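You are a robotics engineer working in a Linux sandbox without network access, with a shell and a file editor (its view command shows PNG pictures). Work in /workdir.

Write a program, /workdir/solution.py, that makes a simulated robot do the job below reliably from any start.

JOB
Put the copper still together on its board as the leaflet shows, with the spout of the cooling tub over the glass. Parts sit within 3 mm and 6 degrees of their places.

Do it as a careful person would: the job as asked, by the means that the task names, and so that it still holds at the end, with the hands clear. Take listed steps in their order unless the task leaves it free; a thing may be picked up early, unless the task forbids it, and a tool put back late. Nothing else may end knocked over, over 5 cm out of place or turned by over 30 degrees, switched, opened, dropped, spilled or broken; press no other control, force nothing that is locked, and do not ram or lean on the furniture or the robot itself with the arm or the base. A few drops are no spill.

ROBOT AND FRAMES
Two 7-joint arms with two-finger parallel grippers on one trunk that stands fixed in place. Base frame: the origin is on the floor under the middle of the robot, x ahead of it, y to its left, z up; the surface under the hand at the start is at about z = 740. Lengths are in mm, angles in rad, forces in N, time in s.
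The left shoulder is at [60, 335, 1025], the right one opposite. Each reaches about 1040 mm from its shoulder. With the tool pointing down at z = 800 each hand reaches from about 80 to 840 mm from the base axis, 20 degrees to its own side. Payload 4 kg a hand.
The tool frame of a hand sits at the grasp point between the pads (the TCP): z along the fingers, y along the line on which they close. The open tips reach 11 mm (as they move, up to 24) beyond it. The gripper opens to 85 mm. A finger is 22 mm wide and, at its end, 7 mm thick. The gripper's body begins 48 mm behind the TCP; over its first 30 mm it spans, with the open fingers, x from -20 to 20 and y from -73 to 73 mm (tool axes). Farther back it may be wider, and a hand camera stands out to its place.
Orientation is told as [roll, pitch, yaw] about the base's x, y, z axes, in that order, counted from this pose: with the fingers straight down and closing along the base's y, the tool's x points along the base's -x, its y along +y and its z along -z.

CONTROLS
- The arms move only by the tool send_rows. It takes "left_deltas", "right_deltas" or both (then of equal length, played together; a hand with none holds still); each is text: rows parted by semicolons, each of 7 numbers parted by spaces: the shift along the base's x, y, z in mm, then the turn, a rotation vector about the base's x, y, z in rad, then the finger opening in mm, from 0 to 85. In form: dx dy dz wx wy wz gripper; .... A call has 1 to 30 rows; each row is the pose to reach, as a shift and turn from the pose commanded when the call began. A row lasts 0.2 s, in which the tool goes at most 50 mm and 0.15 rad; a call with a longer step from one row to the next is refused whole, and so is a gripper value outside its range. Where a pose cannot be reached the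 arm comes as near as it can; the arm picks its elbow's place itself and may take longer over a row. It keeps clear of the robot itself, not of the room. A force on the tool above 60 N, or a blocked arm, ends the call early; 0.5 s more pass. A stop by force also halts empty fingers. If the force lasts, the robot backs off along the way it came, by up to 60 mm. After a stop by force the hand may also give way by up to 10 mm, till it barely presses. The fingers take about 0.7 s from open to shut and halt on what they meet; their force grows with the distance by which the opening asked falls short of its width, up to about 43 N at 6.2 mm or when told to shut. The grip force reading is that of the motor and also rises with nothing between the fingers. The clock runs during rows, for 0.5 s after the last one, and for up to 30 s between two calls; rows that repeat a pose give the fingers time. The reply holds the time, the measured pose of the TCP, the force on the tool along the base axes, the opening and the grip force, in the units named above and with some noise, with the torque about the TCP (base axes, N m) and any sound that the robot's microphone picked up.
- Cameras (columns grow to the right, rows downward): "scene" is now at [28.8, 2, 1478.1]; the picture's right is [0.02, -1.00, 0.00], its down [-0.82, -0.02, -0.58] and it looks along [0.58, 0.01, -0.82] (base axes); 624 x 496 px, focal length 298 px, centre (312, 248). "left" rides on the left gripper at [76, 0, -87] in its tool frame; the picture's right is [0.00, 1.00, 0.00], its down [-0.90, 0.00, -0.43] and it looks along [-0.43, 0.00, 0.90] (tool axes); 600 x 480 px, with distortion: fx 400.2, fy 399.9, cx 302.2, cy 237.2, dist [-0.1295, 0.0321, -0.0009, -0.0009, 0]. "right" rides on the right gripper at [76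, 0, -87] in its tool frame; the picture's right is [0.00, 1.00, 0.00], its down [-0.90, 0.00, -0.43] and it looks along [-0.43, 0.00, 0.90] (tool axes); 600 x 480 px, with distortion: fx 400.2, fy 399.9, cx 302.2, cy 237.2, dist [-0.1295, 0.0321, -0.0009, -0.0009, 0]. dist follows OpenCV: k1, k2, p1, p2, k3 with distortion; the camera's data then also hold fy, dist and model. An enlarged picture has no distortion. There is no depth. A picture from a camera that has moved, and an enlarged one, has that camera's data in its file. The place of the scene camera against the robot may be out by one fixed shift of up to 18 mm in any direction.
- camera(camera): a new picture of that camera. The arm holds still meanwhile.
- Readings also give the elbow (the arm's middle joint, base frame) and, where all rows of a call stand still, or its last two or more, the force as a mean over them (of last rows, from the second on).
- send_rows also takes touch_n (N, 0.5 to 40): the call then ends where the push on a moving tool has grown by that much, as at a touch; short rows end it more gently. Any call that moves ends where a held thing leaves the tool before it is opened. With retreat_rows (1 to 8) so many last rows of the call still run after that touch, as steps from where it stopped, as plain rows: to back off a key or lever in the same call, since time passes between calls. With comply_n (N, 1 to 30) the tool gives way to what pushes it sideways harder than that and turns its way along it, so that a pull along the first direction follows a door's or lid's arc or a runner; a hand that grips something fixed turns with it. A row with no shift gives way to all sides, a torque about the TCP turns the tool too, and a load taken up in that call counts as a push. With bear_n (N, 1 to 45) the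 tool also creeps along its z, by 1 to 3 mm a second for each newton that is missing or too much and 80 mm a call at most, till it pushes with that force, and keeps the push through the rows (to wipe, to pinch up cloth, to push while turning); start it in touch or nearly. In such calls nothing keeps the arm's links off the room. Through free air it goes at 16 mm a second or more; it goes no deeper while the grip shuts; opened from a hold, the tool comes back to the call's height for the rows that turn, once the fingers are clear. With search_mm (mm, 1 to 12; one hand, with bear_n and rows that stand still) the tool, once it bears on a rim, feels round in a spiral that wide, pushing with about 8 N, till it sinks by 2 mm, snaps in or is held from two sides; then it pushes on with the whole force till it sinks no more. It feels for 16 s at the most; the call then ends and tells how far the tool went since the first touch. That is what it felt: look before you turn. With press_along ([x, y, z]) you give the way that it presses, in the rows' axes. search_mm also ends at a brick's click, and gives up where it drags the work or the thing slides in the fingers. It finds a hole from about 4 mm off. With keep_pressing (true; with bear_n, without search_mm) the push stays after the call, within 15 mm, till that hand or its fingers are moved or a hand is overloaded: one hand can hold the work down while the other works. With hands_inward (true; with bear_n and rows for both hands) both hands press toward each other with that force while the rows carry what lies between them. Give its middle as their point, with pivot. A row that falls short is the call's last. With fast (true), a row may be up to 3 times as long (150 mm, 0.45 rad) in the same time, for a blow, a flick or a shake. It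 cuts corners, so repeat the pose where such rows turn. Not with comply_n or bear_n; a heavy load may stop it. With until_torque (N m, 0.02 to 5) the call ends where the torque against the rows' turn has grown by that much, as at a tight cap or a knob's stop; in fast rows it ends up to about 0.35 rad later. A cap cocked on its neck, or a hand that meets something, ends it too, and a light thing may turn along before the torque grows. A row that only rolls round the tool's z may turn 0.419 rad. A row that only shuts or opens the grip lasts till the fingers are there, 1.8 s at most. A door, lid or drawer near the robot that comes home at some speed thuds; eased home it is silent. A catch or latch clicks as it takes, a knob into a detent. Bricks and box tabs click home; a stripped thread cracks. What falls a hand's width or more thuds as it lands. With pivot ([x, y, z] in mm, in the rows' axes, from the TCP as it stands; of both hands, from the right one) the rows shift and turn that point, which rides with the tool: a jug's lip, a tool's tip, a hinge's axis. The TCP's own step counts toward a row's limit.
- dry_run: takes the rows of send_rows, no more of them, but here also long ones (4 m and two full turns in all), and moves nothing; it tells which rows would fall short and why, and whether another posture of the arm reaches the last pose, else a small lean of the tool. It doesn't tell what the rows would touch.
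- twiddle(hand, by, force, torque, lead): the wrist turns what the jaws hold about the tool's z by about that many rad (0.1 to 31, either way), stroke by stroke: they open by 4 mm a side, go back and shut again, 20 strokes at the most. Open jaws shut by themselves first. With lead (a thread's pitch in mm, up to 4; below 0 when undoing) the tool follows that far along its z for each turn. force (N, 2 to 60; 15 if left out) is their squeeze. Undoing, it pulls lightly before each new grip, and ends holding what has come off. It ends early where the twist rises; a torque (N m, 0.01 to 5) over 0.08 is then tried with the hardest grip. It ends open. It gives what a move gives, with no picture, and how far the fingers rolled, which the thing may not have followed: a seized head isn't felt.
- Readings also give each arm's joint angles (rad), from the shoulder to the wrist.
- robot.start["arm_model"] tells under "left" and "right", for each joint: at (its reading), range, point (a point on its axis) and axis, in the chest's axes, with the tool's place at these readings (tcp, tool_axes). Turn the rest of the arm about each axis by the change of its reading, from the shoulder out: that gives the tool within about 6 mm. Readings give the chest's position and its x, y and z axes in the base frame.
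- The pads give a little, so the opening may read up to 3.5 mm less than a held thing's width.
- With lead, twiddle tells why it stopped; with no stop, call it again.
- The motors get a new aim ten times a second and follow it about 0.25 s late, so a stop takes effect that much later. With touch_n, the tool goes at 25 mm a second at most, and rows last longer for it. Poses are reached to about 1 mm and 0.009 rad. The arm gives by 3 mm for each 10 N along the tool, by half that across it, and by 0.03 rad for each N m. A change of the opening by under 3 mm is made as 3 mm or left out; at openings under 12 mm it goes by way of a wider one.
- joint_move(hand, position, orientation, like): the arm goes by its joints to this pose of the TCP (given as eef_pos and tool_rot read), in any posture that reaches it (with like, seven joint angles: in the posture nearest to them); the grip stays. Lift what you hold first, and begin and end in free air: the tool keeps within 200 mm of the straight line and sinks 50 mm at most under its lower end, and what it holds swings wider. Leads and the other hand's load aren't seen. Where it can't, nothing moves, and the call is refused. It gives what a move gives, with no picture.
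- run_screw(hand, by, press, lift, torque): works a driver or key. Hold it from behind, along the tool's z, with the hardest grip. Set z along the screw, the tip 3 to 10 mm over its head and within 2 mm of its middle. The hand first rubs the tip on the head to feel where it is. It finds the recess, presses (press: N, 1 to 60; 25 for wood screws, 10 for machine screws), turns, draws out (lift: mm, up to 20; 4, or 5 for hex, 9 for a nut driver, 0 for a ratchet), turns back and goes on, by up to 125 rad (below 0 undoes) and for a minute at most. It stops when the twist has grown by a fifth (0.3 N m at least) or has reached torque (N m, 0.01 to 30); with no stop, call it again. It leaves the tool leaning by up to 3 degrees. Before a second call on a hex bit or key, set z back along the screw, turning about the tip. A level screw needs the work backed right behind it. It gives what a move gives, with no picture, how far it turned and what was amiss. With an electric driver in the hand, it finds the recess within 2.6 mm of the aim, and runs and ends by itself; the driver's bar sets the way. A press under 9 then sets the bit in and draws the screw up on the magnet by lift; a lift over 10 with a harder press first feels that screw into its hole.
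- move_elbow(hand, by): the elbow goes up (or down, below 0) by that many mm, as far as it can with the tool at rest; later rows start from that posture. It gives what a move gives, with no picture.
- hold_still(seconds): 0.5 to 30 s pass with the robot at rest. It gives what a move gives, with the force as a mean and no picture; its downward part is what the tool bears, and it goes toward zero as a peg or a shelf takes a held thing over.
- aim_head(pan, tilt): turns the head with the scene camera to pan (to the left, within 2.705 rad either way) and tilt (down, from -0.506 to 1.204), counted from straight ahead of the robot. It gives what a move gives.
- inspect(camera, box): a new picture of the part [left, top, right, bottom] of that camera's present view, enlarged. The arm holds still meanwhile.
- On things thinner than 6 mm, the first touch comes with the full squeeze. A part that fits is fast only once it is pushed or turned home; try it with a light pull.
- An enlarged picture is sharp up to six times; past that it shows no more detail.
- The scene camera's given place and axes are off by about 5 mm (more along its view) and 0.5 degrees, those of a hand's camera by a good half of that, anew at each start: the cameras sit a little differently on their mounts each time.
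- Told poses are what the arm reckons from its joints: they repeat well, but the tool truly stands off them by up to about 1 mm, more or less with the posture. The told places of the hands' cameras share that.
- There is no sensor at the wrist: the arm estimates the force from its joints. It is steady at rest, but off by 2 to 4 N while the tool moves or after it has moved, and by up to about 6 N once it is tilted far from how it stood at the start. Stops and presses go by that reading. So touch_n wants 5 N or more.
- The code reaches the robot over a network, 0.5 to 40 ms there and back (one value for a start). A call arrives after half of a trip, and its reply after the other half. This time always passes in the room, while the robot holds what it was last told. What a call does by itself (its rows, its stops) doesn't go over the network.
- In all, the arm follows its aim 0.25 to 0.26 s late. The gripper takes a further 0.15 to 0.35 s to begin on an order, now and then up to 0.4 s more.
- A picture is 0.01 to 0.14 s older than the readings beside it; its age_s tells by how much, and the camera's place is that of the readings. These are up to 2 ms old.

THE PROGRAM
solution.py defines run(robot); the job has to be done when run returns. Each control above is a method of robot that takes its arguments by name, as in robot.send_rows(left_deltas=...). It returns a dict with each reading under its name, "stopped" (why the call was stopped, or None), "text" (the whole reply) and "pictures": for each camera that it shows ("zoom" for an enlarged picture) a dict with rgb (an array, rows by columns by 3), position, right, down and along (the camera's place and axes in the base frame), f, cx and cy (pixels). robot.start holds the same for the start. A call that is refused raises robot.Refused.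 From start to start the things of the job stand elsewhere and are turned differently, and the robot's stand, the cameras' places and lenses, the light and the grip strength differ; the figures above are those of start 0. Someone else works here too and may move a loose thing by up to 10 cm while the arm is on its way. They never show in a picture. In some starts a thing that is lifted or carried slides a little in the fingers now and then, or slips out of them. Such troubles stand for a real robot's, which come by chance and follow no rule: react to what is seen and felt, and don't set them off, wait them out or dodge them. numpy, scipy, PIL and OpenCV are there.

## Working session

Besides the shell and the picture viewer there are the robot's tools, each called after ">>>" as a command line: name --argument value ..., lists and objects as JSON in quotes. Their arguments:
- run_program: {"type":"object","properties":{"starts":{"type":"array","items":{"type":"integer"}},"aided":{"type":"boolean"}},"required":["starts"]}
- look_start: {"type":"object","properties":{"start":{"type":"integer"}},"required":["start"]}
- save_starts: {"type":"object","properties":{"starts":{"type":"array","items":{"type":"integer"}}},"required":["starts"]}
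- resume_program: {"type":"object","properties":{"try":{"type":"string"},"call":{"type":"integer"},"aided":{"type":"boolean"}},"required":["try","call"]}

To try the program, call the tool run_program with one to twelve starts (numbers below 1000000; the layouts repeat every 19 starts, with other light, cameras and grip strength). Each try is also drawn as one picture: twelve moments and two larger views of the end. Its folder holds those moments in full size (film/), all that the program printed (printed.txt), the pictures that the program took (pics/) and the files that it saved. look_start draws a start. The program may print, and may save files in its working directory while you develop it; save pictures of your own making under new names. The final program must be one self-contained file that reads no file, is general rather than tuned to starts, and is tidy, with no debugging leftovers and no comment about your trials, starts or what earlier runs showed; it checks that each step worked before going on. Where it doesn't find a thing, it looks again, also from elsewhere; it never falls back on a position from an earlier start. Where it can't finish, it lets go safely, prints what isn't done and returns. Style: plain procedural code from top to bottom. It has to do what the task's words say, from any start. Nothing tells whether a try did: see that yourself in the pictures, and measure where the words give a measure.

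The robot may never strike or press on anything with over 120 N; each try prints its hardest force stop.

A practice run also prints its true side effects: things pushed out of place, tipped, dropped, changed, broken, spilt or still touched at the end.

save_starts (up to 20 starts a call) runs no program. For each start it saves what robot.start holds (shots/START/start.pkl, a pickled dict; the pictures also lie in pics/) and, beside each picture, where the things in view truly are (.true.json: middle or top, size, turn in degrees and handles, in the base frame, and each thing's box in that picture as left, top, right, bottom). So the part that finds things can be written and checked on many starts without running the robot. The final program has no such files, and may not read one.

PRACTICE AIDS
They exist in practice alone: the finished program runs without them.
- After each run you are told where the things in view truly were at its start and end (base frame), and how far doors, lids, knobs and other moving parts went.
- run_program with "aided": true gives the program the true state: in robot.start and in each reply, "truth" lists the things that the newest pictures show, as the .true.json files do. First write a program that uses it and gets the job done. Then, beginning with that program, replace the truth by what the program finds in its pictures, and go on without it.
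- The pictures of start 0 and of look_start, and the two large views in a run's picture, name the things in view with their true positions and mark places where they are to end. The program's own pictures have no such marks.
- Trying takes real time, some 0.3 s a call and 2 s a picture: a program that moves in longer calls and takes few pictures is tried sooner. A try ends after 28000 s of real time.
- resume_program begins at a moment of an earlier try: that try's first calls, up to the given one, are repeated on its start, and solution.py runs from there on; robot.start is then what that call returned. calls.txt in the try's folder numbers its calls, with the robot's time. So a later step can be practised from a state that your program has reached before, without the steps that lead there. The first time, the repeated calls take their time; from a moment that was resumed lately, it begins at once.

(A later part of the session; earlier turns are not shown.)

```bash
cd /workdir && cat src/a_geometry.py
```

```text
"""Puts the copper still together on its board, step by step as the leaflet shows.

Every part is known as a small mesh. The meshes are matched to the colours and edges in the pictures to find
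the parts on the table, in the fingers and on the still. Lengths are in mm, angles in rad.
"""
from functools import lru_cache

import cv2
import numpy as np
from numpy.linalg import inv, norm
from scipy.optimize import least_squares
from scipy.spatial import KDTree
from scipy.spatial.transform import Rotation, Slerp

TABLE = 740.0
UP = np.array([0.0, 0.0, 1.0])
TURN = 2 * np.pi
COPPER, BRASS, WOOD, IRON, WHITE, STEEL, GLASS, GREEN = range(8)


# ---------------------------------------------------------------- poses and meshes

def frame(position=(0, 0, 0), turn=(0, 0, 0)):
    pose = np.eye(4)
    pose[:3, :3] = Rotation.from_rotvec(turn).as_matrix()
    pose[:3, 3] = position
    return pose


def spin(angle):
    return frame(turn=(0, 0, angle))


def raised(pose, by):
    return frame(by * UP) @ pose


def place(pose, points):
    return np.asarray(points) @ np.swapaxes(pose[..., :3, :3], -1, -2) + pose[..., :3, 3]


def unit(vectors):
    return vectors / (norm(vectors, axis=-1, keepdims=True) + 1e-12)


def gap(a, b):
    """The distance and the angle between two poses."""
    return norm(a[:3, 3] - b[:3, 3]), Rotation.from_matrix(a[:3, :3].T @ b[:3, :3]).magnitude()


def tilt(poses, axis=UP):
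    return np.arccos(np.clip(poses[..., :3, 2] @ axis, -1, 1))


def turned(pose, degrees):
    """The pose turned about the vertical through its origin by each of these angles."""
    return np.array([frame(pose[:3, 3]) @ spin(a) @ frame(-pose[:3, 3]) @ pose for a in np.radians(degrees)])


def between(a, b, share):
    change = inv(a) @ b
    return a @ frame(share * change[:3, 3], share * Rotation.from_matrix(change[:3, :3]).as_rotvec())


def skin(rings, stuff):
    """The surface over a stack of closed rings: quads, and edges with the two quads beside each."""
    m, n = rings.shape[:2]
    at = np.arange(m * n).reshape(m, n)
    beside = np.roll(at, -1, 1)
    quads = np.stack([at[:-1], beside[:-1], beside[1:], at[1:]], -1).reshape(-1, 4)
    face = at[:-1]
    edges = np.vstack([np.stack([at, beside], -1).reshape(-1, 2), np.stack([at[:-1], at[1:]], -1).reshape(-1, 2)])
    sides = np.vstack([np.stack([np.vstack([face[:1], face]), np.vstack([face, face[-1:]])], -1).reshape(-1, 2),
                       np.stack([face, np.roll(face, 1, 1)], -1).reshape(-1, 2)])
    points = rings.reshape(-1, 3)
    corner = points[quads]
    normals = unit(np.cross(corner[:, 2] - corner[:, 0], corner[:, 3] - corner[:, 1]))
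    sharp = (np.sum(normals[sides[:, 0]] * normals[sides[:, 1]], 1) < 0.8) | (sides[:, 0] == sides[:, 1])
    return dict(points=points, quads=quads, normals=normals, edges=edges, sides=sides, sharp=sharp,
                stuff=np.full(len(quads), stuff))


def lathe(profile, stuff, at=(0, 0, 0)):
    r, z = np.array(profile, float).T
    a = np.linspace(0, TURN, 48 if r.max() > 13 else 24, endpoint=False)
    return skin(np.stack([np.outer(r, np.cos(a)), np.outer(r, np.sin(a)), np.outer(z, a * 0 + 1)], -1) + at, stuff)


def tube(path, radius, stuff, side=(0, 1, 0)):
    path = np.array(path, float)
    ahead = unit(np.gradient(path, axis=0))
    u = unit(np.cross(side, ahead))
    a = np.linspace(0, TURN, 16, endpoint=False)[:, None]
    return skin(path[:, None] + radius * (np.cos(a) * u[:, None] + np.sin(a) * np.cross(ahead, u)[:, None]), stuff)


def block(layers, stuff):
    """A body of rectangular sections, each given as (x0, x1, y0, y1, z), from the bottom up."""
    rings = np.array([[(x0, y0, z), (x1, y0, z), (x1, y1, z), (x0, y1, z)] for x0, x1, y0, y1, z in layers], float)
    lids = np.repeat(rings.mean(1, keepdims=True), 4, 1)
    return skin(np.concatenate([lids[:1], rings, lids[-1:]]), stuff)


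def box(x0, x1, y0, y1, z0, z1, stuff):
    return block([(x0, x1, y0, y1, z0), (x0, x1, y0, y1, z1)], stuff)


def bent(corners, radius):
    corners = np.array(corners, float)
    t = np.linspace(0, 1, 7)[:, None]
    bends = [b + radius * ((1 - t) ** 2 * unit(a - b) + t ** 2 * unit(c - b))
             for a, b, c in zip(corners, corners[1:], corners[2:])]
    return np.vstack([corners[:1], *bends, corners[-1:]])


def mouth(outer, inner, chamfer, top, floor):
    return [(outer, top), (inner + chamfer, top), (inner, top - chamfer), (inner, floor)]


def moved(mesh, pose):
    return dict(mesh, points=place(pose, mesh["points"]), normals=mesh["normals"] @ pose[:3, :3].T)


def join(*pieces):
    """One mesh of several, with spots strewn evenly over its surface."""
    mesh = {key: np.concatenate([piece[key] for piece in pieces]) for key in ("points", "normals", "sharp", "stuff")}
    for key, counted in (("quads", "points"), ("edges", "points"), ("sides", "quads")):
        starts = np.cumsum([0] + [len(piece[counted]) for piece in pieces])
        mesh[key] = np.concatenate([piece[key] + start for piece, start in zip(pieces, starts)])
    a, b, c, d = np.moveaxis(mesh["points"][mesh["quads"]], 1, 0)
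    area = np.cumsum(norm(np.cross(c - a, d - b), axis=1) / 2)
    chance = np.random.default_rng(0)
    k = chance.permutation(np.searchsorted(area, np.arange(0.5, area[-1], min(5.0, area[-1] / 1500))))
    u, v = chance.random((2, len(k), 1))
    mesh["spots"] = (1 - u) * ((1 - v) * a[k] + v * d[k]) + u * ((1 - v) * b[k] + v * c[k])
    mesh["spot_quads"] = k
    low, high = mesh["points"].min(0), mesh["points"].max(0)
    mesh["middle"] = (low + high) / 2
    mesh["radius"] = norm(mesh["points"] - mesh["middle"], axis=1).max()
    return mesh


def corners(mesh, pose):
    return place(pose, mesh["points"])


def lying(mesh, pose):
    """The mesh in this pose's attitude, with its middle over the origin and its lowest point at height 0."""
    return frame(-np.r_[place(pose, mesh["middle"])[:2], corners(mesh, pose)[:, 2].min()]) @ pose


def plug(x, z):
    return lathe([(0, 0), (4.6, 0), (6.1, 1.5), (6.1, 12.3), (9.25, 12.3), (9.25, 17), (0, 17)], BRASS, (x, 0, z))


def trio(x, first):
    return [(x + 52 * np.cos(a), 52 * np.sin(a), 0) for a in np.radians(first + np.array([0, 120, 240]))]


WINDING = np.array([(29.1 * np.cos(a), 29.1 * np.sin(a), 8.6 + 2.057 * a) for a in np.linspace(0, 4 * TURN, 81)]
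                   + [(21.8, 12.3, 62.5), (7.7, 8.9, 67.9), (0, 0, 76)])
# What tells how an otherwise round part is turned.
MARKS = {
    "tripod": join(*[lathe([(0, 0), (3.2, 0), (4.4, 1.2), (4.4, 50.2), (3.4, 51.2), (0, 51.2)], IRON, at)
                     for at in trio(0, 0)]),
    "tub": join(tube(bent([(44, 0, 19.4), (73, 0, 16.7), (73, 0, 6.3)], 6), 3.2, BRASS)),
    "coil": join(tube(WINDING[-6:], 4.5, COPPER, UP)),
    "thermometer": join(moved(box(2, 9.5, -0.45, 0.45, 28, 28.1, IRON), spin(np.radians(166))))}
MESHES = {
    "board": join(
        box(-164.6, 164.6, -67.6, 67.6, 0, 18, WOOD),
        *[lathe([(9.9, 18)] + mouth(9.9, 5.1, 2.3, 26, 18), BRASS, at) for at in trio(-95, 90) + trio(55, 60)],
        lathe([(27.4, 18)] + mouth(27.4, 23.8, 1.6, 24, 18), BRASS, (-95, 0, 0)),
        lathe([(20.4, 18)] + mouth(20.4, 17, 1.6, 23, 18), BRASS, (133, 0, 0))),
    "burner": join(
        lathe([(0, 0), (21.5, 0), (23, 1.5), (23, 18.9), (19.5, 22.4), (7, 25.1), (7, 30), (0, 30)], BRASS),
        lathe([(3.5, 30), (3.5, 35), (2.5, 36), (0, 36)], WHITE)),
    "tripod": join(lathe([(42.1, 41.6), (49.1, 41.6)] + mouth(49.1, 42.1, 1.8, 53.5, 41.6), IRON), MARKS["tripod"]),
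    "boiler": join(
        lathe([(0, 0), (39.8, 0), (41.3, 1.5), (41.3, 7), (47.5, 7), (55.4, 20), (55.8, 38.5), (52.9, 44.4),
               (29, 66.7)] + mouth(29, 25.4, 1.6, 86, 69.5) + [(20.8, 69.5), (20.8, 65), (0, 10)], COPPER)),
    "sieve": join(
        lathe([(0, 0), (23.6, 0), (24.6, 1), (24.6, 3.6), (3, 3.6), (3, 23.7), (6.5, 23.7), (6.5, 36.6), (5.5, 37.6),
               (0, 37.6)], BRASS)),
    "head": join(
        lathe([(0, 0), (23.2, 0), (24.7, 1.5), (24.7, 10), (29.2, 10), (37.1, 21.7), (37.3, 33), (34.8, 38.7),
               (12, 57.3)] + mouth(12, 6.7, 2.1, 74, 58) + [(0, 58)], COPPER)),
    "glass": join(lathe([(0, 0), (16, 0), (20, 43.6), (18, 43.6), (14.5, 7), (0, 7)], GLASS)),
    "tub": join(
        lathe([(0, 0), (39.9, 0), (41.4, 1.5), (41.4, 7), (44.5, 7), (48, 80), (49.1, 81), (49.1, 81.6), (45, 81.6),
               (41.2, 12.2), (0, 12.2)], COPPER), MARKS["tub"]),
    "coil": join(
        lathe([(0, 0), (38.8, 0), (40.3, 1.5), (40.3, 3.8), (0, 3.8)], COPPER), tube(WINDING, 4.5, COPPER, UP),
        lathe([(5, 76), (12, 84)] + mouth(12, 6.75, 2.1, 103.8, 88) + [(0, 88)], COPPER)),
    "neck": join(
        tube(bent([(-75, 0, 50.6), (-75, 0, 82.9), (75, 0, 58.1), (75, 0, 17)], 17), 5.75, COPPER),
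        plug(-75, 33.6), plug(75, 0),
        lathe([(0, 77), (7.9, 77)] + mouth(7.9, 3.5, 2, 100.4, 86) + [(0, 86)], BRASS, (-49, 0, 0))),
    "thermometer": join(
        lathe([(0, 0), (1.5, 0), (3, 2), (3, 13), (8, 13), (15, 16), (15, 27), (14, 28)], STEEL),
        lathe([(14, 28), (0, 28)], WHITE)),
    "thermometer rest": join(
        box(-25, 25, -25, 25, 0, 4.8, WHITE), lathe([(15, 4.8)] + mouth(15, 3.7, 1, 18.2, 4.8), WHITE)),
    "pipe rest": join(
        box(-95, 95, -24, 24, 0, 6, WHITE),
        *[lathe([(14, 6)] + mouth(14, 6.6, 1.5, top, top - 12), WHITE, (x, 0, 0)) for x, top in ((-75, 54), (75, 20))]),
    "leaflet": join(block([(-210, 210, -96, -94, 0), (-210, 210, 55, 57, 265)], WHITE),
                    box(-210, 210, -93, 96, 0, 1.5, WHITE)),
    "bottle": join(
        lathe([(0, 0), (40, 0), (40, 160), (33, 190), (19, 225), (14, 255), (14, 300), (0, 300)], GREEN)),
}


def tip(width):
    """How far the fingertips reach beyond the TCP at this opening."""
    return np.sqrt(57.15 ** 2 - (width / 2 - 5.5) ** 2) - 32.6


@lru_cache(None)
def fingers(closed, opened):
    """The room that the fingers take up between two openings, in the tool's frame."""
    a, b, end, far = closed / 2, opened / 2, tip(closed), tip(opened)
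    layers = [(20, 8, 68, far - 105), (20, 8, max(b + 31, 64), far - 85), (20, a, b + 31, end - 47),
              (20, a, b + 20, end - 38), (11.5, a, b + 14, end - 37), (11.5, a, b + 7.5, end)]
    return join(block([(-x, x, near, out, z) for x, near, out, z in layers], IRON),
                block([(-x, x, -out, -near, z) for x, near, out, z in layers], IRON))


def fouls(points, width):
    """Whether any of these points, in the tool's frame, is in the way of a hand that closes to this width."""
    x, y, z = np.abs(points[..., 0]), np.abs(points[..., 1]) - width / 2, points[..., 2]
    in_finger = (z < tip(width) + 2.5) & (x < np.where(z > tip(width) - 35, 12.5, 22)) & (y > 1.5) & (y < 45)
    return (in_finger | (z < -42) & (x < 24) & (y < 60) | (z < -72)).any(-1)


HAND = join(lathe([(0, -350), (47, -350), (47, -125), (40, -120), (39, -78), (0, -78)], IRON),
            box(35, 98, -17, 17, -116, -78, IRON), box(-56, -30, -16, 16, -120, -78, IRON),
            box(35, 82, -51, 51, -176, -127, IRON), box(-21, 21, -43, 43, -80, -46, IRON))
```

```bash
cd /workdir && cat src/e_steps.py
```

```text
# ---------------------------------------------------------------- taking and placing

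# The ways to hold each part, the best first: the width between the pads, the point between them, their slope,
# and the turns in degrees about the part's axis that lead to such grips from one that closes along x.
ACROSS = range(0, 180, 15)
GRIPS = {
    "burner": [(45.5, (0, 0, 17), 0, ACROSS)],
    "tripod": [(8.1, (45.2, 0, 47), 0, (45, 60, 75, 165, 180, 195, 285, 300, 315)),
               (9.5, (44.5, 0, 53), 0, (60, 180, 300)), (8.8, (0, 52, 22), 0, (30, 150, 270))],
    "boiler": [(58, (0, 0, 78.5), 0, ACROSS)],
    "sieve": [(13, (0, 0, 30), 0, ACROSS)],
    "head": [(24, (0, 0, 69), 0, ACROSS)],
    "glass": [(39, (0, 0, 33), 0, ACROSS)],
    "tub": [(5.2, (45.7, 0, 70), 0.05, EVERY_TURN), (7, (45.5, 0, 81), 0.05, EVERY_TURN)],
    "coil": [(24, (0, 0, 95), 0, ACROSS)],
    "neck": [(11.5, (0, 0, 70.5), 0, (90,)), (15.8, (-49, 0, 92), 0, (0,))],
    "thermometer": [(30, (0, 0, 23), 0, ACROSS)]}


def grips(name, width, point, slope, degrees):
    """The hand's poses in the part's frame that hold it so, coming from about above as it lies, and their costs."""
    mesh = mesh_of(name)
    points = np.vstack([mesh["spots"][:1500], mesh["points"]])
    sides, slants, overlaps = np.reshape(np.meshgrid((90, -90), range(-180, 180, 10), (2, 5, 8, 12, 17)), (3, -1))
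    fan = hand_poses((0, 0, 0), np.radians(np.c_[0 * sides, slants, sides]))
    fan[:, :3, 3] = (overlaps - tip(width))[:, None] * fan[:, :3, 2]
    holds, costs = [], []
    for angle in np.radians(degrees):
        poses = spin(angle) @ frame(point, (0, slope, 0)) @ fan
        lean, skew = tilt(things[name] @ poses, -UP), (things[name] @ poses)[:, 2, 1]
        keep = (lean < 1.25) & (np.abs(skew) < 0.6)
        keep[keep] = ~fouls((points - poses[keep, None, :3, 3]) @ poses[keep, :3, :3], width)
        holds.append(poses[keep])
        costs.append((6 / overlaps + 4 * lean ** 2 + 8 * skew ** 2)[keep])
    return np.concatenate(holds), np.concatenate(costs)


def crowding(hand, poses, points, maps):
    """A cost that grows as the hand, here or on its way out, comes near to things, and is infinite at a touch."""
    near = np.maximum(rises(hand, poses, points, maps), rises(hand, backed(poses, 50), points, maps))
    near = near > -np.array([[1], [2.5], [2.5], [2.5]])
    return np.where(near[0], np.inf, 4 * near[1] + 1.5 * near[2] + 0.5 * near[3])


def ways_to_hold(name, maps):
    """Each (hand, width, poses of that hand in the part's frame, costs) in which the part can be taken or is held."""
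    ways = [(hand, openings[hand], inv(pose)[None], np.zeros(1)) for hand, (_, pose) in held.items()]
    for rank, grip in enumerate([] if held else GRIPS[kind(name)]):
        holds, costs = grips(name, *grip)
        for hand in SIDES:
            taking = things[name] @ holds
            cost = costs + 3 * rank + 0.5 * parked(hand) + strain(hand, taking) + strain(hand, backed(taking, 70))
            keep = np.isfinite(cost)
            if keep.any():
                cost[keep] += crowding(hand, taking[keep], hand_points(grip[0], grip[0] + 18), maps)
                keep = np.isfinite(cost)
                ways.append((hand, grip[0], holds[keep], cost[keep]))
    return ways


def places_on_table(name, pose):
    """Poses in which to set a part down so that it is then easier to take, and their costs.

    That is upright, or for a part that cannot stand, with its top and the right side toward the robot.
    """
    mesh, board = mesh_of(name), things["board"]
    spots = table_spots(60)
    free = height_maps([mesh["radius"] + 25], name)[0].take(map_cells(spots)) < TABLE + 3
    spots = spots[free & on_table(spots, 100)]
    far = norm(spots - board[:3, 3], axis=1) / 100 + norm(spots - pose[:3, 3], axis=1) / 200
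    hinge = (1, 0, 0) if name == "neck" or tilt(pose) < 0.2 else unit(np.cross(pose[2, :3], UP))
    best = {"neck": -90 * np.sign(board[0, 1]), "thermometer": 50}.get(name, 0)
    goals, costs = [], []
    for lean in (0, 20, -20, 45, -45, 70, -70, 90, -90, 110, 135):
        for yaw in np.radians(range(0, 360, 30)):
            attitude = lying(mesh, spin(yaw) @ frame(turn=np.radians(lean) * np.array(hinge)))
            for k in np.argsort(far)[:10]:
                goal = frame(spots[k]) @ attitude
                if np.greater(gap(goal, pose), (60, 0.7)).any():
                    goals.append(goal)
                    costs.append(far[k] + abs(lean - best) / 8 + 4 * attitude[0, 2])
    return np.reshape(goals, (-1, 4, 4)), np.array(costs)


def destinations(name, pose, set_aside):
    """Where the part may go, the best first: poses, their costs, their depth and the hand's steepest lean there."""
    if not set_aside:
        depth = SEATS[name][2]
        yield seats(name), 0, depth, 1.5 if name in RESTS else 0.55
        if name == "thermometer":
            yield seats(name, EVERY_TURN), 0, depth, 1.5
    yield *places_on_table(name, pose), 0, 1.45


def plan(name, doubt, set_aside=False):
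    """Hand, width, grip, goal and depth of the easiest next move of the part; with doubt, of another easy one."""
    pose = next((tool(hand) @ hold for hand, (_, hold) in held.items()), things.get(name))
    maps, chance = height_maps((2, 6, 12, 20), name), np.random.default_rng(doubt)
    ways = ways_to_hold(name, maps)
    for goals, goal_costs, depth, steepest in destinations(name, pose, set_aside):
        lowest, move = np.inf, None
        for hand, width, holds, costs in ways:
            some = np.argsort(costs)[:60000 // (len(goals) + 1)]
            holds, costs = holds[some], costs[some] + doubt * chance.random(len(some))
            placing = goals[:, None] @ holds
            lean = tilt(placing, -UP)
            cost = (costs + np.reshape(goal_costs + doubt * chance.random(len(goals)), (-1, 1))
                    + np.where(lean < steepest, 5 * lean ** 2, np.inf)
                    + strain(hand, placing) + strain(hand, raised(placing, depth + 30))
                    + 0.15 * np.abs(posture(hand, placing)[4] - posture(hand, pose @ holds)[4]))
            order = np.argsort(cost, None)
            for first in range(0, len(order), 200):
                i, k = np.unravel_index(order[first:first + 200], cost.shape)
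                if cost[i[0], k[0]] >= lowest:
                    break
                total = cost[i, k] + crowding(hand, placing[i, k], hand_points(width, width + 10), maps)
                if total.min() < lowest:
                    j = np.argmin(total)
                    lowest, move = total[j], (hand, width, holds[k[j]], goals[i[j]], depth)
        if move:
            return move
    raise Trouble("there is no way to move the %s" % name)


def look_in_hand(robot, hand):
    """Corrects how the held part sits in the fingers."""
    name, hold = held[hand]
    mesh, pose, others = mesh_of(name), tool(hand) @ hold, bodies()
    views = [hand_view(robot, hand, corners(mesh, pose))]
    firm = home_in(mesh, [pose], shifts_within(0), views, others, (0.3, 0.7, 0.15, 0.01, 0.002, 0.015), tool(hand))
    best, shifts = (1.12 * score_in(views, mesh, firm, others), firm), shifts_within(10, 1.2, tool(hand)[:3, ::2].T)
    pads = tool(hand) @ frame((0, 0, tip(openings[hand]) - 8))
    for degrees in (range(-6, 7, 3), range(-90, 91, 4)):
        guesses = [pads @ frame(turn=(0, angle, 0)) @ inv(pads) @ pose for angle in np.radians(degrees)]
        slid = home_in(mesh, guesses, shifts, views, others, (1, 0.7, 3, 0.02, 0.03, 0.03), tool(hand))
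        best = max(best, (score_in(views, mesh, slid, others), slid), key=lambda item: item[0])
        if best[0] > WELL_SEEN:
            break
    if best[0] < 0.28:
        raise Trouble("the %s is not seen in the fingers" % name)
    held[hand] = name, inv(tool(hand)) @ best[1]
    if np.greater(gap(held[hand][1], hold), (15, 0.15)).any():
        raise Trouble("the %s has turned in the fingers" % name)


def take(robot, name, hand, width, grip):
    mesh, planned = mesh_of(name), things[name]
    clear = tip(width) + 25 - corners(mesh, inv(grip))[:, 2].min()
    park(robot, but=hand)
    openings[hand] = width + 18
    travel(robot, hand, backed(planned @ grip, clear))
    for back, reach in ((clear, 12), (0, 4)):
        if not track(name, hand_view(robot, hand, corners(mesh, things[name])), reach):
            lose(name)
            raise Trouble("the %s is not where it was" % name)
        if np.greater(gap(things[name], planned), (8, 0.15)).any():
            raise Trouble("the %s has been moved" % name)
        follow(robot, hand, backed(things[name] @ grip, back), 10)
        if back:
            follow(robot, hand, things[name] @ grip, 5, touch_n=8)
            if gap(tool(hand), things[name] @ grip)[0] > 3:
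                raise Trouble("the fingers met something on their way to the %s" % name)
    pause(robot)
    hold = inv(tool(hand)) @ things[name]
    set_fingers(robot, hand, 0)
    if abs(readings[hand + "_gripper_width"] - width) > 3.5:
        set_fingers(robot, hand, width + 18)
        raise Trouble("the fingers missed the %s" % name)
    openings[hand], held[hand] = width, (name, hold)
    del things[name]
    rise(robot, hand, 20, 5)
    look_in_hand(robot, hand)


def let_go(robot, hand, by):
    name, hold = held.pop(hand)
    things[name] = tool(hand) @ hold
    set_fingers(robot, hand, min(openings[hand] + by, 85))
    follow(robot, hand, backed(aims[hand], 55), 10)


def set_down(robot, name, hand, goal):
    """Sets the held part down on the table, to be taken anew."""
    travel(robot, hand, raised(goal, 25) @ inv(held[hand][1]))
    follow(robot, hand, raised(aims[hand], -35), 3, touch_n=7)
    let_go(robot, hand, 24)
    lose(name)


def put_in(robot, name, hand, goal, depth):
    """Puts the held part into its seat."""
    travel(robot, hand, raised(goal, depth + 20) @ inv(held[hand][1]))
    look_in_hand(robot, hand)
    change = track_still(hand_view(robot, hand), [(mesh_of(name), tool(hand) @ held[hand][1])])
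    if gap(change @ goal, goal)[0] > 8:
        raise Trouble("the board has been moved")
    seated = change @ goal @ inv(held[hand][1])
    follow(robot, hand, raised(seated, depth + 12), 8)
    follow(robot, hand, raised(seated, depth + 4), 8)
    pause(robot)
    follow(robot, hand, raised(seated, -1.5), 2 if depth < 20 else 4, touch_n=15)
    if tool(hand)[2, 3] > seated[2, 3] + 2.5:
        send(robot, hand, np.array([aims[hand]] * 2), bear_n=14, search_mm=3, press_along=[0, 0, -1])
        aims[hand] = tool(hand)
    if abs(tool(hand)[2, 3] - seated[2, 3]) > 3.5:
        raise Trouble("the %s did not go in" % name)
    pause(robot)
    let_go(robot, hand, 10)


def back_off(robot):
    """Gets the hands clear after a step that went wrong."""
    for hand in SIDES:
        if hand in held:
            rise(robot, hand, 25, 5)
        elif not parked(hand):
            set_fingers(robot, hand, min(max(openings[hand], readings[hand + "_gripper_width"] + 10), 85))
            follow(robot, hand, backed(aims[hand], 40), 8, touch_n=15)


def take_stock(robot):
    """Takes back what is known of the parts that are no longer seen in their places."""
    for name in review(robot):
        if name not in built:
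            lose(name)
        elif SEATS[name][3] not in built:
            built.remove(name)


def advance(robot, name, doubt):
    """One move of a part toward its seat, or the look that finds it sitting there."""
    if not held:
        if name not in missing:
            examine(robot, name)
        for lost in list(missing):
            find(robot, lost)
        if in_place(name, 1 + doubt / 8):
            built.append(name)
            return
        if SEATS[name][3] in built:
            raise Trouble("the %s is under the %s" % (name, SEATS[name][3]))
        take(robot, name, *plan(name, doubt)[:3])
    hand, _, _, goal, depth = plan(name, doubt, set_aside=doubt % 5 == 4)
    if depth:
        put_in(robot, name, hand, goal, depth)
    else:
        set_down(robot, name, hand, goal)


def assemble(robot):
    ends = [seats(name)[0] for name in ("tripod 1", "tripod 2")]
    if "tripod 1" in things and "tripod 2" in things:
        things["tripod 1"], things["tripod 2"] = sorted(
            (things["tripod 1"], things["tripod 2"]), key=lambda pose: gap(pose, ends[0])[0] - gap(pose, ends[1])[0])
    turns, mishap = dict.fromkeys(SEATS, 0), None
    while len(built) < len(SEATS):
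        try:
            if mishap:
                back_off(robot)
            if isinstance(mishap, Dropped):
                take_stock(robot)
            mishap = None
            name = next(name for name in SEATS if name not in built)
            turns[name] += 1
            if turns[name] > 16:
                return
            advance(robot, name, max(turns[name] - 2, 0))
            if len(built) == len(SEATS):
                take_stock(robot)
        except (Trouble, robot.Refused) as trouble:
            print("Trying again:", trouble)
            mishap = trouble


def clear_hands(robot):
    """Sets down what is still held and takes the hands away."""
    for doubt in range(5):
        try:
            for hand, (name, _) in list(held.items()):
                if doubt < 3:
                    set_down(robot, name, hand, plan(name, doubt, set_aside=True)[3])
                else:
                    follow(robot, hand, raised(aims[hand], TABLE - aims[hand][2, 3]), 5, touch_n=7)
                    let_go(robot, hand, 24)
            if doubt or len(built) < len(SEATS):
                back_off(robot)
            park(robot)
            return
        except (Trouble, robot.Refused) as trouble:
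            print("Trying again:", trouble)
    print("The hands could not be taken away.")


def run(robot):
    readings.update(robot.start)
    for hand in SIDES:
        picture = robot.start["pictures"][hand]
        aims[hand], lenses[hand] = tool(hand), dict(picture, mount=inv(tool(hand)) @ told_pose(picture))
    for _ in range(3):
        try:
            survey(robot)
        except (Trouble, robot.Refused) as trouble:
            print("Trying again:", trouble)
        else:
            assemble(robot)
            break
    clear_hands(robot)
    undone = [name for name in SEATS if name not in built or not in_place(name, 1.15)]
    print("Not in place: " + ", ".join(undone) if undone else "The still is put together.")
```

```bash
cd /workdir && cat src/c_motion.py
```

```text
# ---------------------------------------------------------------- the arms and the room they have

SIDES = {"left": 1, "right": -1}
DOWN = np.diag([-1.0, 1.0, -1.0])
UPPER_ARM, FOREARM, WRIST = 420.8, 314.3, 309.5
REST_JOINTS = [-0.9, 0.24, 0.3, 1.45, -0.1, 1.48, 0.95]
MAP_CORNER, MAP_SIZE, MAP_CELL = np.array([-200.0, -1200.0]), (800, 1200), 2.0

readings = {}
aims = {}  # the pose that each hand was last sent to
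openings = {hand: 85.0 for hand in SIDES}
things = {}  # the pose of everything that stands or lies about
held = {}  # for a hand, the name of what it holds and the pose of that in the tool's frame
missing = {}  # for a lost thing, the point where it was last


class Trouble(Exception):
    """A step did not go as planned and has to be taken up anew."""


class Dropped(Trouble):
    """A part has fallen and may have knocked others."""


def kind(name):
    return name.rstrip(" 12")


def mesh_of(name):
    return MESHES[kind(name)]


def bodies(*without):
    return [(mesh_of(name), pose) for name, pose in things.items() if name not in without]


def lose(name):
    missing[name] = place(things.pop(name), mesh_of(name)["middle"])


def tool_poses(positions, turns):
    """Poses of the tool, given by its turns away from pointing straight down."""
    axes = turns.as_matrix() @ DOWN
    poses = np.tile(np.eye(4), axes.shape[:-2] + (1, 1))
    poses[..., :3, :3], poses[..., :3, 3] = axes, positions
    return poses


def hand_poses(positions, angles):
    return tool_poses(positions, Rotation.from_euler("xyz", angles))


def backed(poses, by):
    return poses @ frame((0, 0, -by))


def tool(hand):
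    return hand_poses(readings[hand + "_eef_pos"], readings[hand + "_tool_rot"])


def shoulder(hand):
    return np.add(readings["chest position"], (60, 335 * SIDES[hand], 0))


def posture(hand, poses):
    """With the elbow up: elbow, wrist, its span from the shoulder, its bend, its roll, and the forearm's twist."""
    camera, ahead = poses[..., :3, 0], poses[..., :3, 2]
    wrist = poses[..., :3, 3] - WRIST * ahead
    span = norm(wrist - shoulder(hand), axis=-1, keepdims=True)
    way = (wrist - shoulder(hand)) / span
    along = np.clip((UPPER_ARM ** 2 - FOREARM ** 2 + span ** 2) / (2 * span), 0, UPPER_ARM)
    elbow = shoulder(hand) + along * way + np.sqrt(UPPER_ARM ** 2 - along ** 2) * unit(UP - way * way[..., 2:])
    back, side = unit(elbow - wrist), unit(np.cross(UP, way))
    bend = np.arccos(np.clip(-np.sum(back * ahead, -1), -1, 1))
    roll = np.arctan2(np.sum(np.cross(back, camera) * ahead, -1), -np.sum(back * camera, -1))
    twist = np.arctan2(np.sum(side * ahead, -1), np.sum(np.cross(back, side) * ahead, -1))
    return elbow, wrist, span[..., 0], bend, roll, twist


def strain(hand, poses):
    """A cost that grows toward the limits of the arm and is infinite at them."""
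    span, bend, roll, twist = posture(hand, poses)[2:]
    shares = np.array([ramp(span, 670, 725), ramp(span, 330, 255), ramp(bend, 1.7, 2.0), ramp(bend, 0.6, 0.25),
                       ramp(np.abs(roll), 1.6, 2.8), ramp(np.abs(twist), 1.2, 2.3)])
    return np.where(shares.max(0) < 1, 3 * np.sum(shares ** 2, 0), np.inf)


def map_cells(points):
    cells = ((points[..., :2] - MAP_CORNER) / MAP_CELL).astype(np.int32)
    return np.clip(cells[..., 0], 0, MAP_SIZE[0] - 1) * MAP_SIZE[1] + np.clip(cells[..., 1], 0, MAP_SIZE[1] - 1)


def height_maps(margins, *without):
    """For each margin, the height of whatever stands that near to each spot.

    The room beside and behind the table counts as taken, and so does the place around a lost thing.
    """
    spots = grid(MAP_CORNER, MAP_CORNER + MAP_CELL * np.array(MAP_SIZE), 10 * MAP_CELL)
    beside = ~on_table(spots, -90) & (spots[..., 0] > 150)
    heights = np.where(beside, np.where(spots[..., 0] > table["pose"][0, 3] + 250, 1500, TABLE + 200), TABLE)
    for name in set(missing) - set(without):
        heights[(norm((spots - missing[name])[..., :2], axis=-1) < 200) & ~beside] = TABLE + 115
    heights = np.kron(np.float32(heights), np.ones((10, 10), np.float32))
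    for mesh, pose in bodies(*without):
        points = place(pose, np.vstack([mesh["spots"], mesh["points"]]))
        np.maximum.at(heights.reshape(-1), map_cells(points), np.float32(points[:, 2]))
    return [cv2.dilate(heights, cv2.getStructuringElement(cv2.MORPH_ELLIPSE, (2 * int(margin / MAP_CELL) + 1,) * 2))
            for margin in margins]


def hand_points(closed, opened):
    """Points on the hand, in the tool's frame."""
    grip = fingers(round(closed), round(opened))
    return np.vstack([grip["points"], grip["spots"][:700], HAND["points"], HAND["spots"][:400]])


def moving_points(hand):
    """Points on the hand as it is and on what it carries, in the tool's frame."""
    points = hand_points(openings[hand], openings[hand])
    if hand not in held:
        return points
    mesh, pose = mesh_of(held[hand][0]), held[hand][1]
    return np.vstack([points, place(pose, mesh["spots"][:500]), place(pose, mesh["points"][::5])])


def rises(hand, poses, points, maps):
    """For each height map, by how much each pose would have to rise for the hand and the arm to be clear."""
    if len(poses) > 200:
        return np.hstack([rises(hand, poses[:200], points, maps), rises(hand, poses[200:], points, maps)])
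    elbow, wrist = posture(hand, poses)[:2]
    share = np.linspace(0, 1, 14)[:, None]
    links = np.concatenate([wrist[:, None] + share * (elbow - wrist)[:, None],
                            elbow[:, None] + share * (shoulder(hand) - elbow[:, None])], 1)
    side = unit(np.cross(UP, wrist - shoulder(hand)))[:, None]
    belly = [links + side * y - UP * z for y, z in ((-70, 20), (-35, 55), (0, 60), (35, 55), (70, 20))]
    every = np.concatenate([points @ np.swapaxes(poses[:, :3, :3], 1, 2) + poses[:, None, :3, 3], *belly], 1)
    cells = map_cells(every)
    return np.array([(heights.take(cells) - every[..., 2]).max(1) for heights in maps])


def lean_and_yaw(pose):
    """The tool's attitude as a level rotation vector, and the turn about the vertical that comes before it."""
    lean = unit(np.cross(pose[:3, 2], UP)) * tilt(pose, -UP)
    upright = frame(turn=-lean)[:3, :3] @ pose[:3, :3] @ DOWN
    return lean + np.arctan2(upright[1, 0], upright[0, 0]) * UP


def routes(hand, goal):
    """Ways from the hand's pose to the goal that clear all known things, the lowest first."""
    start, points, maps = aims[hand], moving_points(hand), height_maps((4, 12, 24))
    share = np.linspace(0, 1, 81)[:, None]
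    line = start[:3, 3] + share * (goal[:3, 3] - start[:3, 3])
    roll_now = -SIDES[hand] * readings[hand + "_joint angles"][6]
    options = []
    for turns in (0, -1, 1):
        angles = (1 - share) * lean_and_yaw(start) + share * (lean_and_yaw(goal) + turns * TURN * UP)
        plain = tool_poses(line, Rotation.from_rotvec(angles * (1 - UP)) * Rotation.from_rotvec(angles * UP))
        for bulge in (0, -70, -140, -220, 70, 140):
            poses = plain.copy()
            out = (posture(hand, poses)[1] - shoulder(hand))[:, :2]
            far = norm(out, axis=1, keepdims=True)
            ends = far[0] + share * (far[-1] - far[0])
            wanted = np.clip(far + bulge * np.sin(np.pi * share), np.minimum(ends, 360), np.maximum(ends, 640))
            poses[:, :2, 3] += out / far * (wanted - far)
            rolls = np.unwrap(posture(hand, poses)[4])
            if abs(rolls[-1] + TURN * np.round((roll_now - rolls[0]) / TURN)) > np.pi:
                continue
            rim = poses[:, :2] @ np.array([(90, 0, 0, 1), (-90, 0, 0, 1), (0, 0, -150, 1)]).T
            gone = np.r_[0, np.cumsum(norm(np.diff(rim, axis=0), axis=1).max(1))]
            free = np.minimum(gone, gone[-1] - gone)
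            tight, middling, wide = rises(hand, poses, points, maps) + poses[:, 2, 3]
            need = np.where(free < 15, tight + 4, np.where(free < 50, middling + 15, wide + 30))
            need[[0, -1]] = np.maximum((start[2, 3], goal[2, 3]), tight[[0, -1]])
            need = np.minimum(np.maximum.accumulate(need), np.maximum.accumulate(need[::-1])[::-1])
            poses[:, 2, 3] = np.max(need - 1.5 * np.maximum(np.abs(gone - gone[:, None]) - 8, 0), 1)
            span, bend = posture(hand, poses)[2:4]
            if span.max() < 728 and span.min() > 250 and bend.max() < 2.02:
                options.append((poses[:, 2, 3].mean() + 0.15 * abs(bulge) + 200 * ramp(bend.min(), 0.4, 0.1), poses))
    return [poses for _, poses in sorted(options, key=lambda option: option[0])]


def rows_along(start, poses, step):
    """Poses a row apart that lead from the start through the given ones."""
    poses = np.concatenate([start[None], poses])
    turns = Rotation.from_matrix(poses[:, :3, :3])
    effort = np.maximum(norm(np.diff(poses[:, :3, 3], axis=0), axis=1), (turns[1:] * turns[:-1].inv()).magnitude() * 280)
    effort = np.r_[0, np.cumsum(effort / step + 1e-6)]
    marks = np.linspace(0, effort[-1], int(np.ceil(effort[-1])) + 1)[1:]
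    rows = np.tile(np.eye(4), (len(marks), 1, 1))
    rows[:, :3, :3] = Slerp(effort, turns)(marks).as_matrix()
    rows[:, :3, 3] = np.stack([np.interp(marks, effort, poses[:, k, 3]) for k in range(3)], 1)
    return rows


def rows_text(start, rows, opening):
    turns = Rotation.from_matrix(rows[:, :3, :3] @ start[:3, :3].T).as_rotvec()
    for before, turn in zip(turns, turns[1:]):
        if norm(turn - before) > np.pi:
            turn -= TURN * unit(turn)
    numbers = np.c_[rows[:, :3, 3] - start[:3, 3], turns, np.full(len(rows), opening)]
    return ";".join(" ".join("%.4f" % number for number in row) for row in numbers)


def take_in(reply):
    """Keeps the readings, and notices when a part has left the fingers."""
    readings.update(reply)
    for hand, (name, pose) in list(held.items()):
        if "left the tool" in (reply["stopped"] or "") or readings[hand + "_gripper_width"] < openings[hand] / 2:
            del held[hand]
            aims[hand] = tool(hand)
            missing[name] = place(tool(hand) @ pose, mesh_of(name)["middle"])
            raise Dropped("the %s slipped out of the fingers" % name)


def send(robot, hand, rows, **options):
    """Plays these rows; tells whether the last one was reached."""
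    opening = 0.0 if hand in held else openings[hand]
    take_in(robot.send_rows(**{hand + "_deltas": rows_text(aims[hand], rows, opening)}, **options))
    reached = not readings["stopped"] and np.less(gap(tool(hand), rows[-1]), (5, 0.05)).all()
    aims[hand] = between(rows[-1], tool(hand), 0.15) if reached else tool(hand)
    return reached


def pause(robot):
    take_in(robot.hold_still(seconds=0.5))


def follow(robot, hand, poses, step, **options):
    """Moves through the poses; tells whether the last one was reached."""
    rows = rows_along(aims[hand], np.reshape(poses, (-1, 4, 4)), step)
    return all(send(robot, hand, some, **options) for some in np.array_split(rows, np.ceil(len(rows) / 21)))


def rise(robot, hand, by, step=10):
    return follow(robot, hand, raised(aims[hand], by), step)


def set_fingers(robot, hand, opening):
    openings[hand] = opening
    send(robot, hand, aims[hand][None])
    pause(robot)


def cross_to(robot, hand, goal):
    """Takes the hand straight up, across over all things and down to the goal; tells whether there was a way."""
    if np.less(gap(aims[hand], goal), (0.5, 0.005)).all():
        return True
    for poses in routes(hand, goal)[:3]:
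        rows = rows_along(aims[hand], np.concatenate([poses, goal[None]]), 38)
        rows = rows[np.unique(np.linspace(0, len(rows) - 1, 30).round().astype(int))]
        if "every row is in reach" in robot.dry_run(**{hand + "_deltas": rows_text(aims[hand], rows, 40)})["text"]:
            for leg in (poses[0], poses, goal):
                if leg is poses or gap(aims[hand], leg)[0] > 1:
                    if not follow(robot, hand, leg, 26 if hand in held else 38):
                        raise Trouble("the %s hand was stopped on its way" % hand)
            return True
    return False


def travel(robot, hand, goal):
    """Takes the hand to the goal, if need be by way of an easy pose in front of its shoulder."""
    if not cross_to(robot, hand, goal):
        easy = hand_poses((420, 300 * SIDES[hand], TABLE + 200), (0, 0, np.pi))
        lift = rises(hand, easy[None], moving_points(hand), height_maps([30])).item() + 40
        if not (cross_to(robot, hand, raised(easy, max(lift, 0))) and cross_to(robot, hand, goal)):
            raise Trouble("the %s hand has no way there" % hand)


def rest_pose(hand):
    return hand_poses((230, 700 * SIDES[hand], TABLE + 355), (0, 0, 3.4 * SIDES[hand]))


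def parked(hand):
    return gap(tool(hand), rest_pose(hand))[0] < 10


def park(robot, but=None):
    """Takes the hands out of the way, and there an arm that is wound up into its easy posture."""
    for hand in SIDES:
        if hand != but and not parked(hand):
            travel(robot, hand, rest_pose(hand))
            if np.abs(np.subtract(readings[hand + "_joint angles"], REST_JOINTS)).max() > 1.4:
                take_in(robot.joint_move(hand=hand, position=readings[hand + "_eef_pos"],
                                         orientation=readings[hand + "_tool_rot"], like=REST_JOINTS))
                aims[hand] = tool(hand)
```

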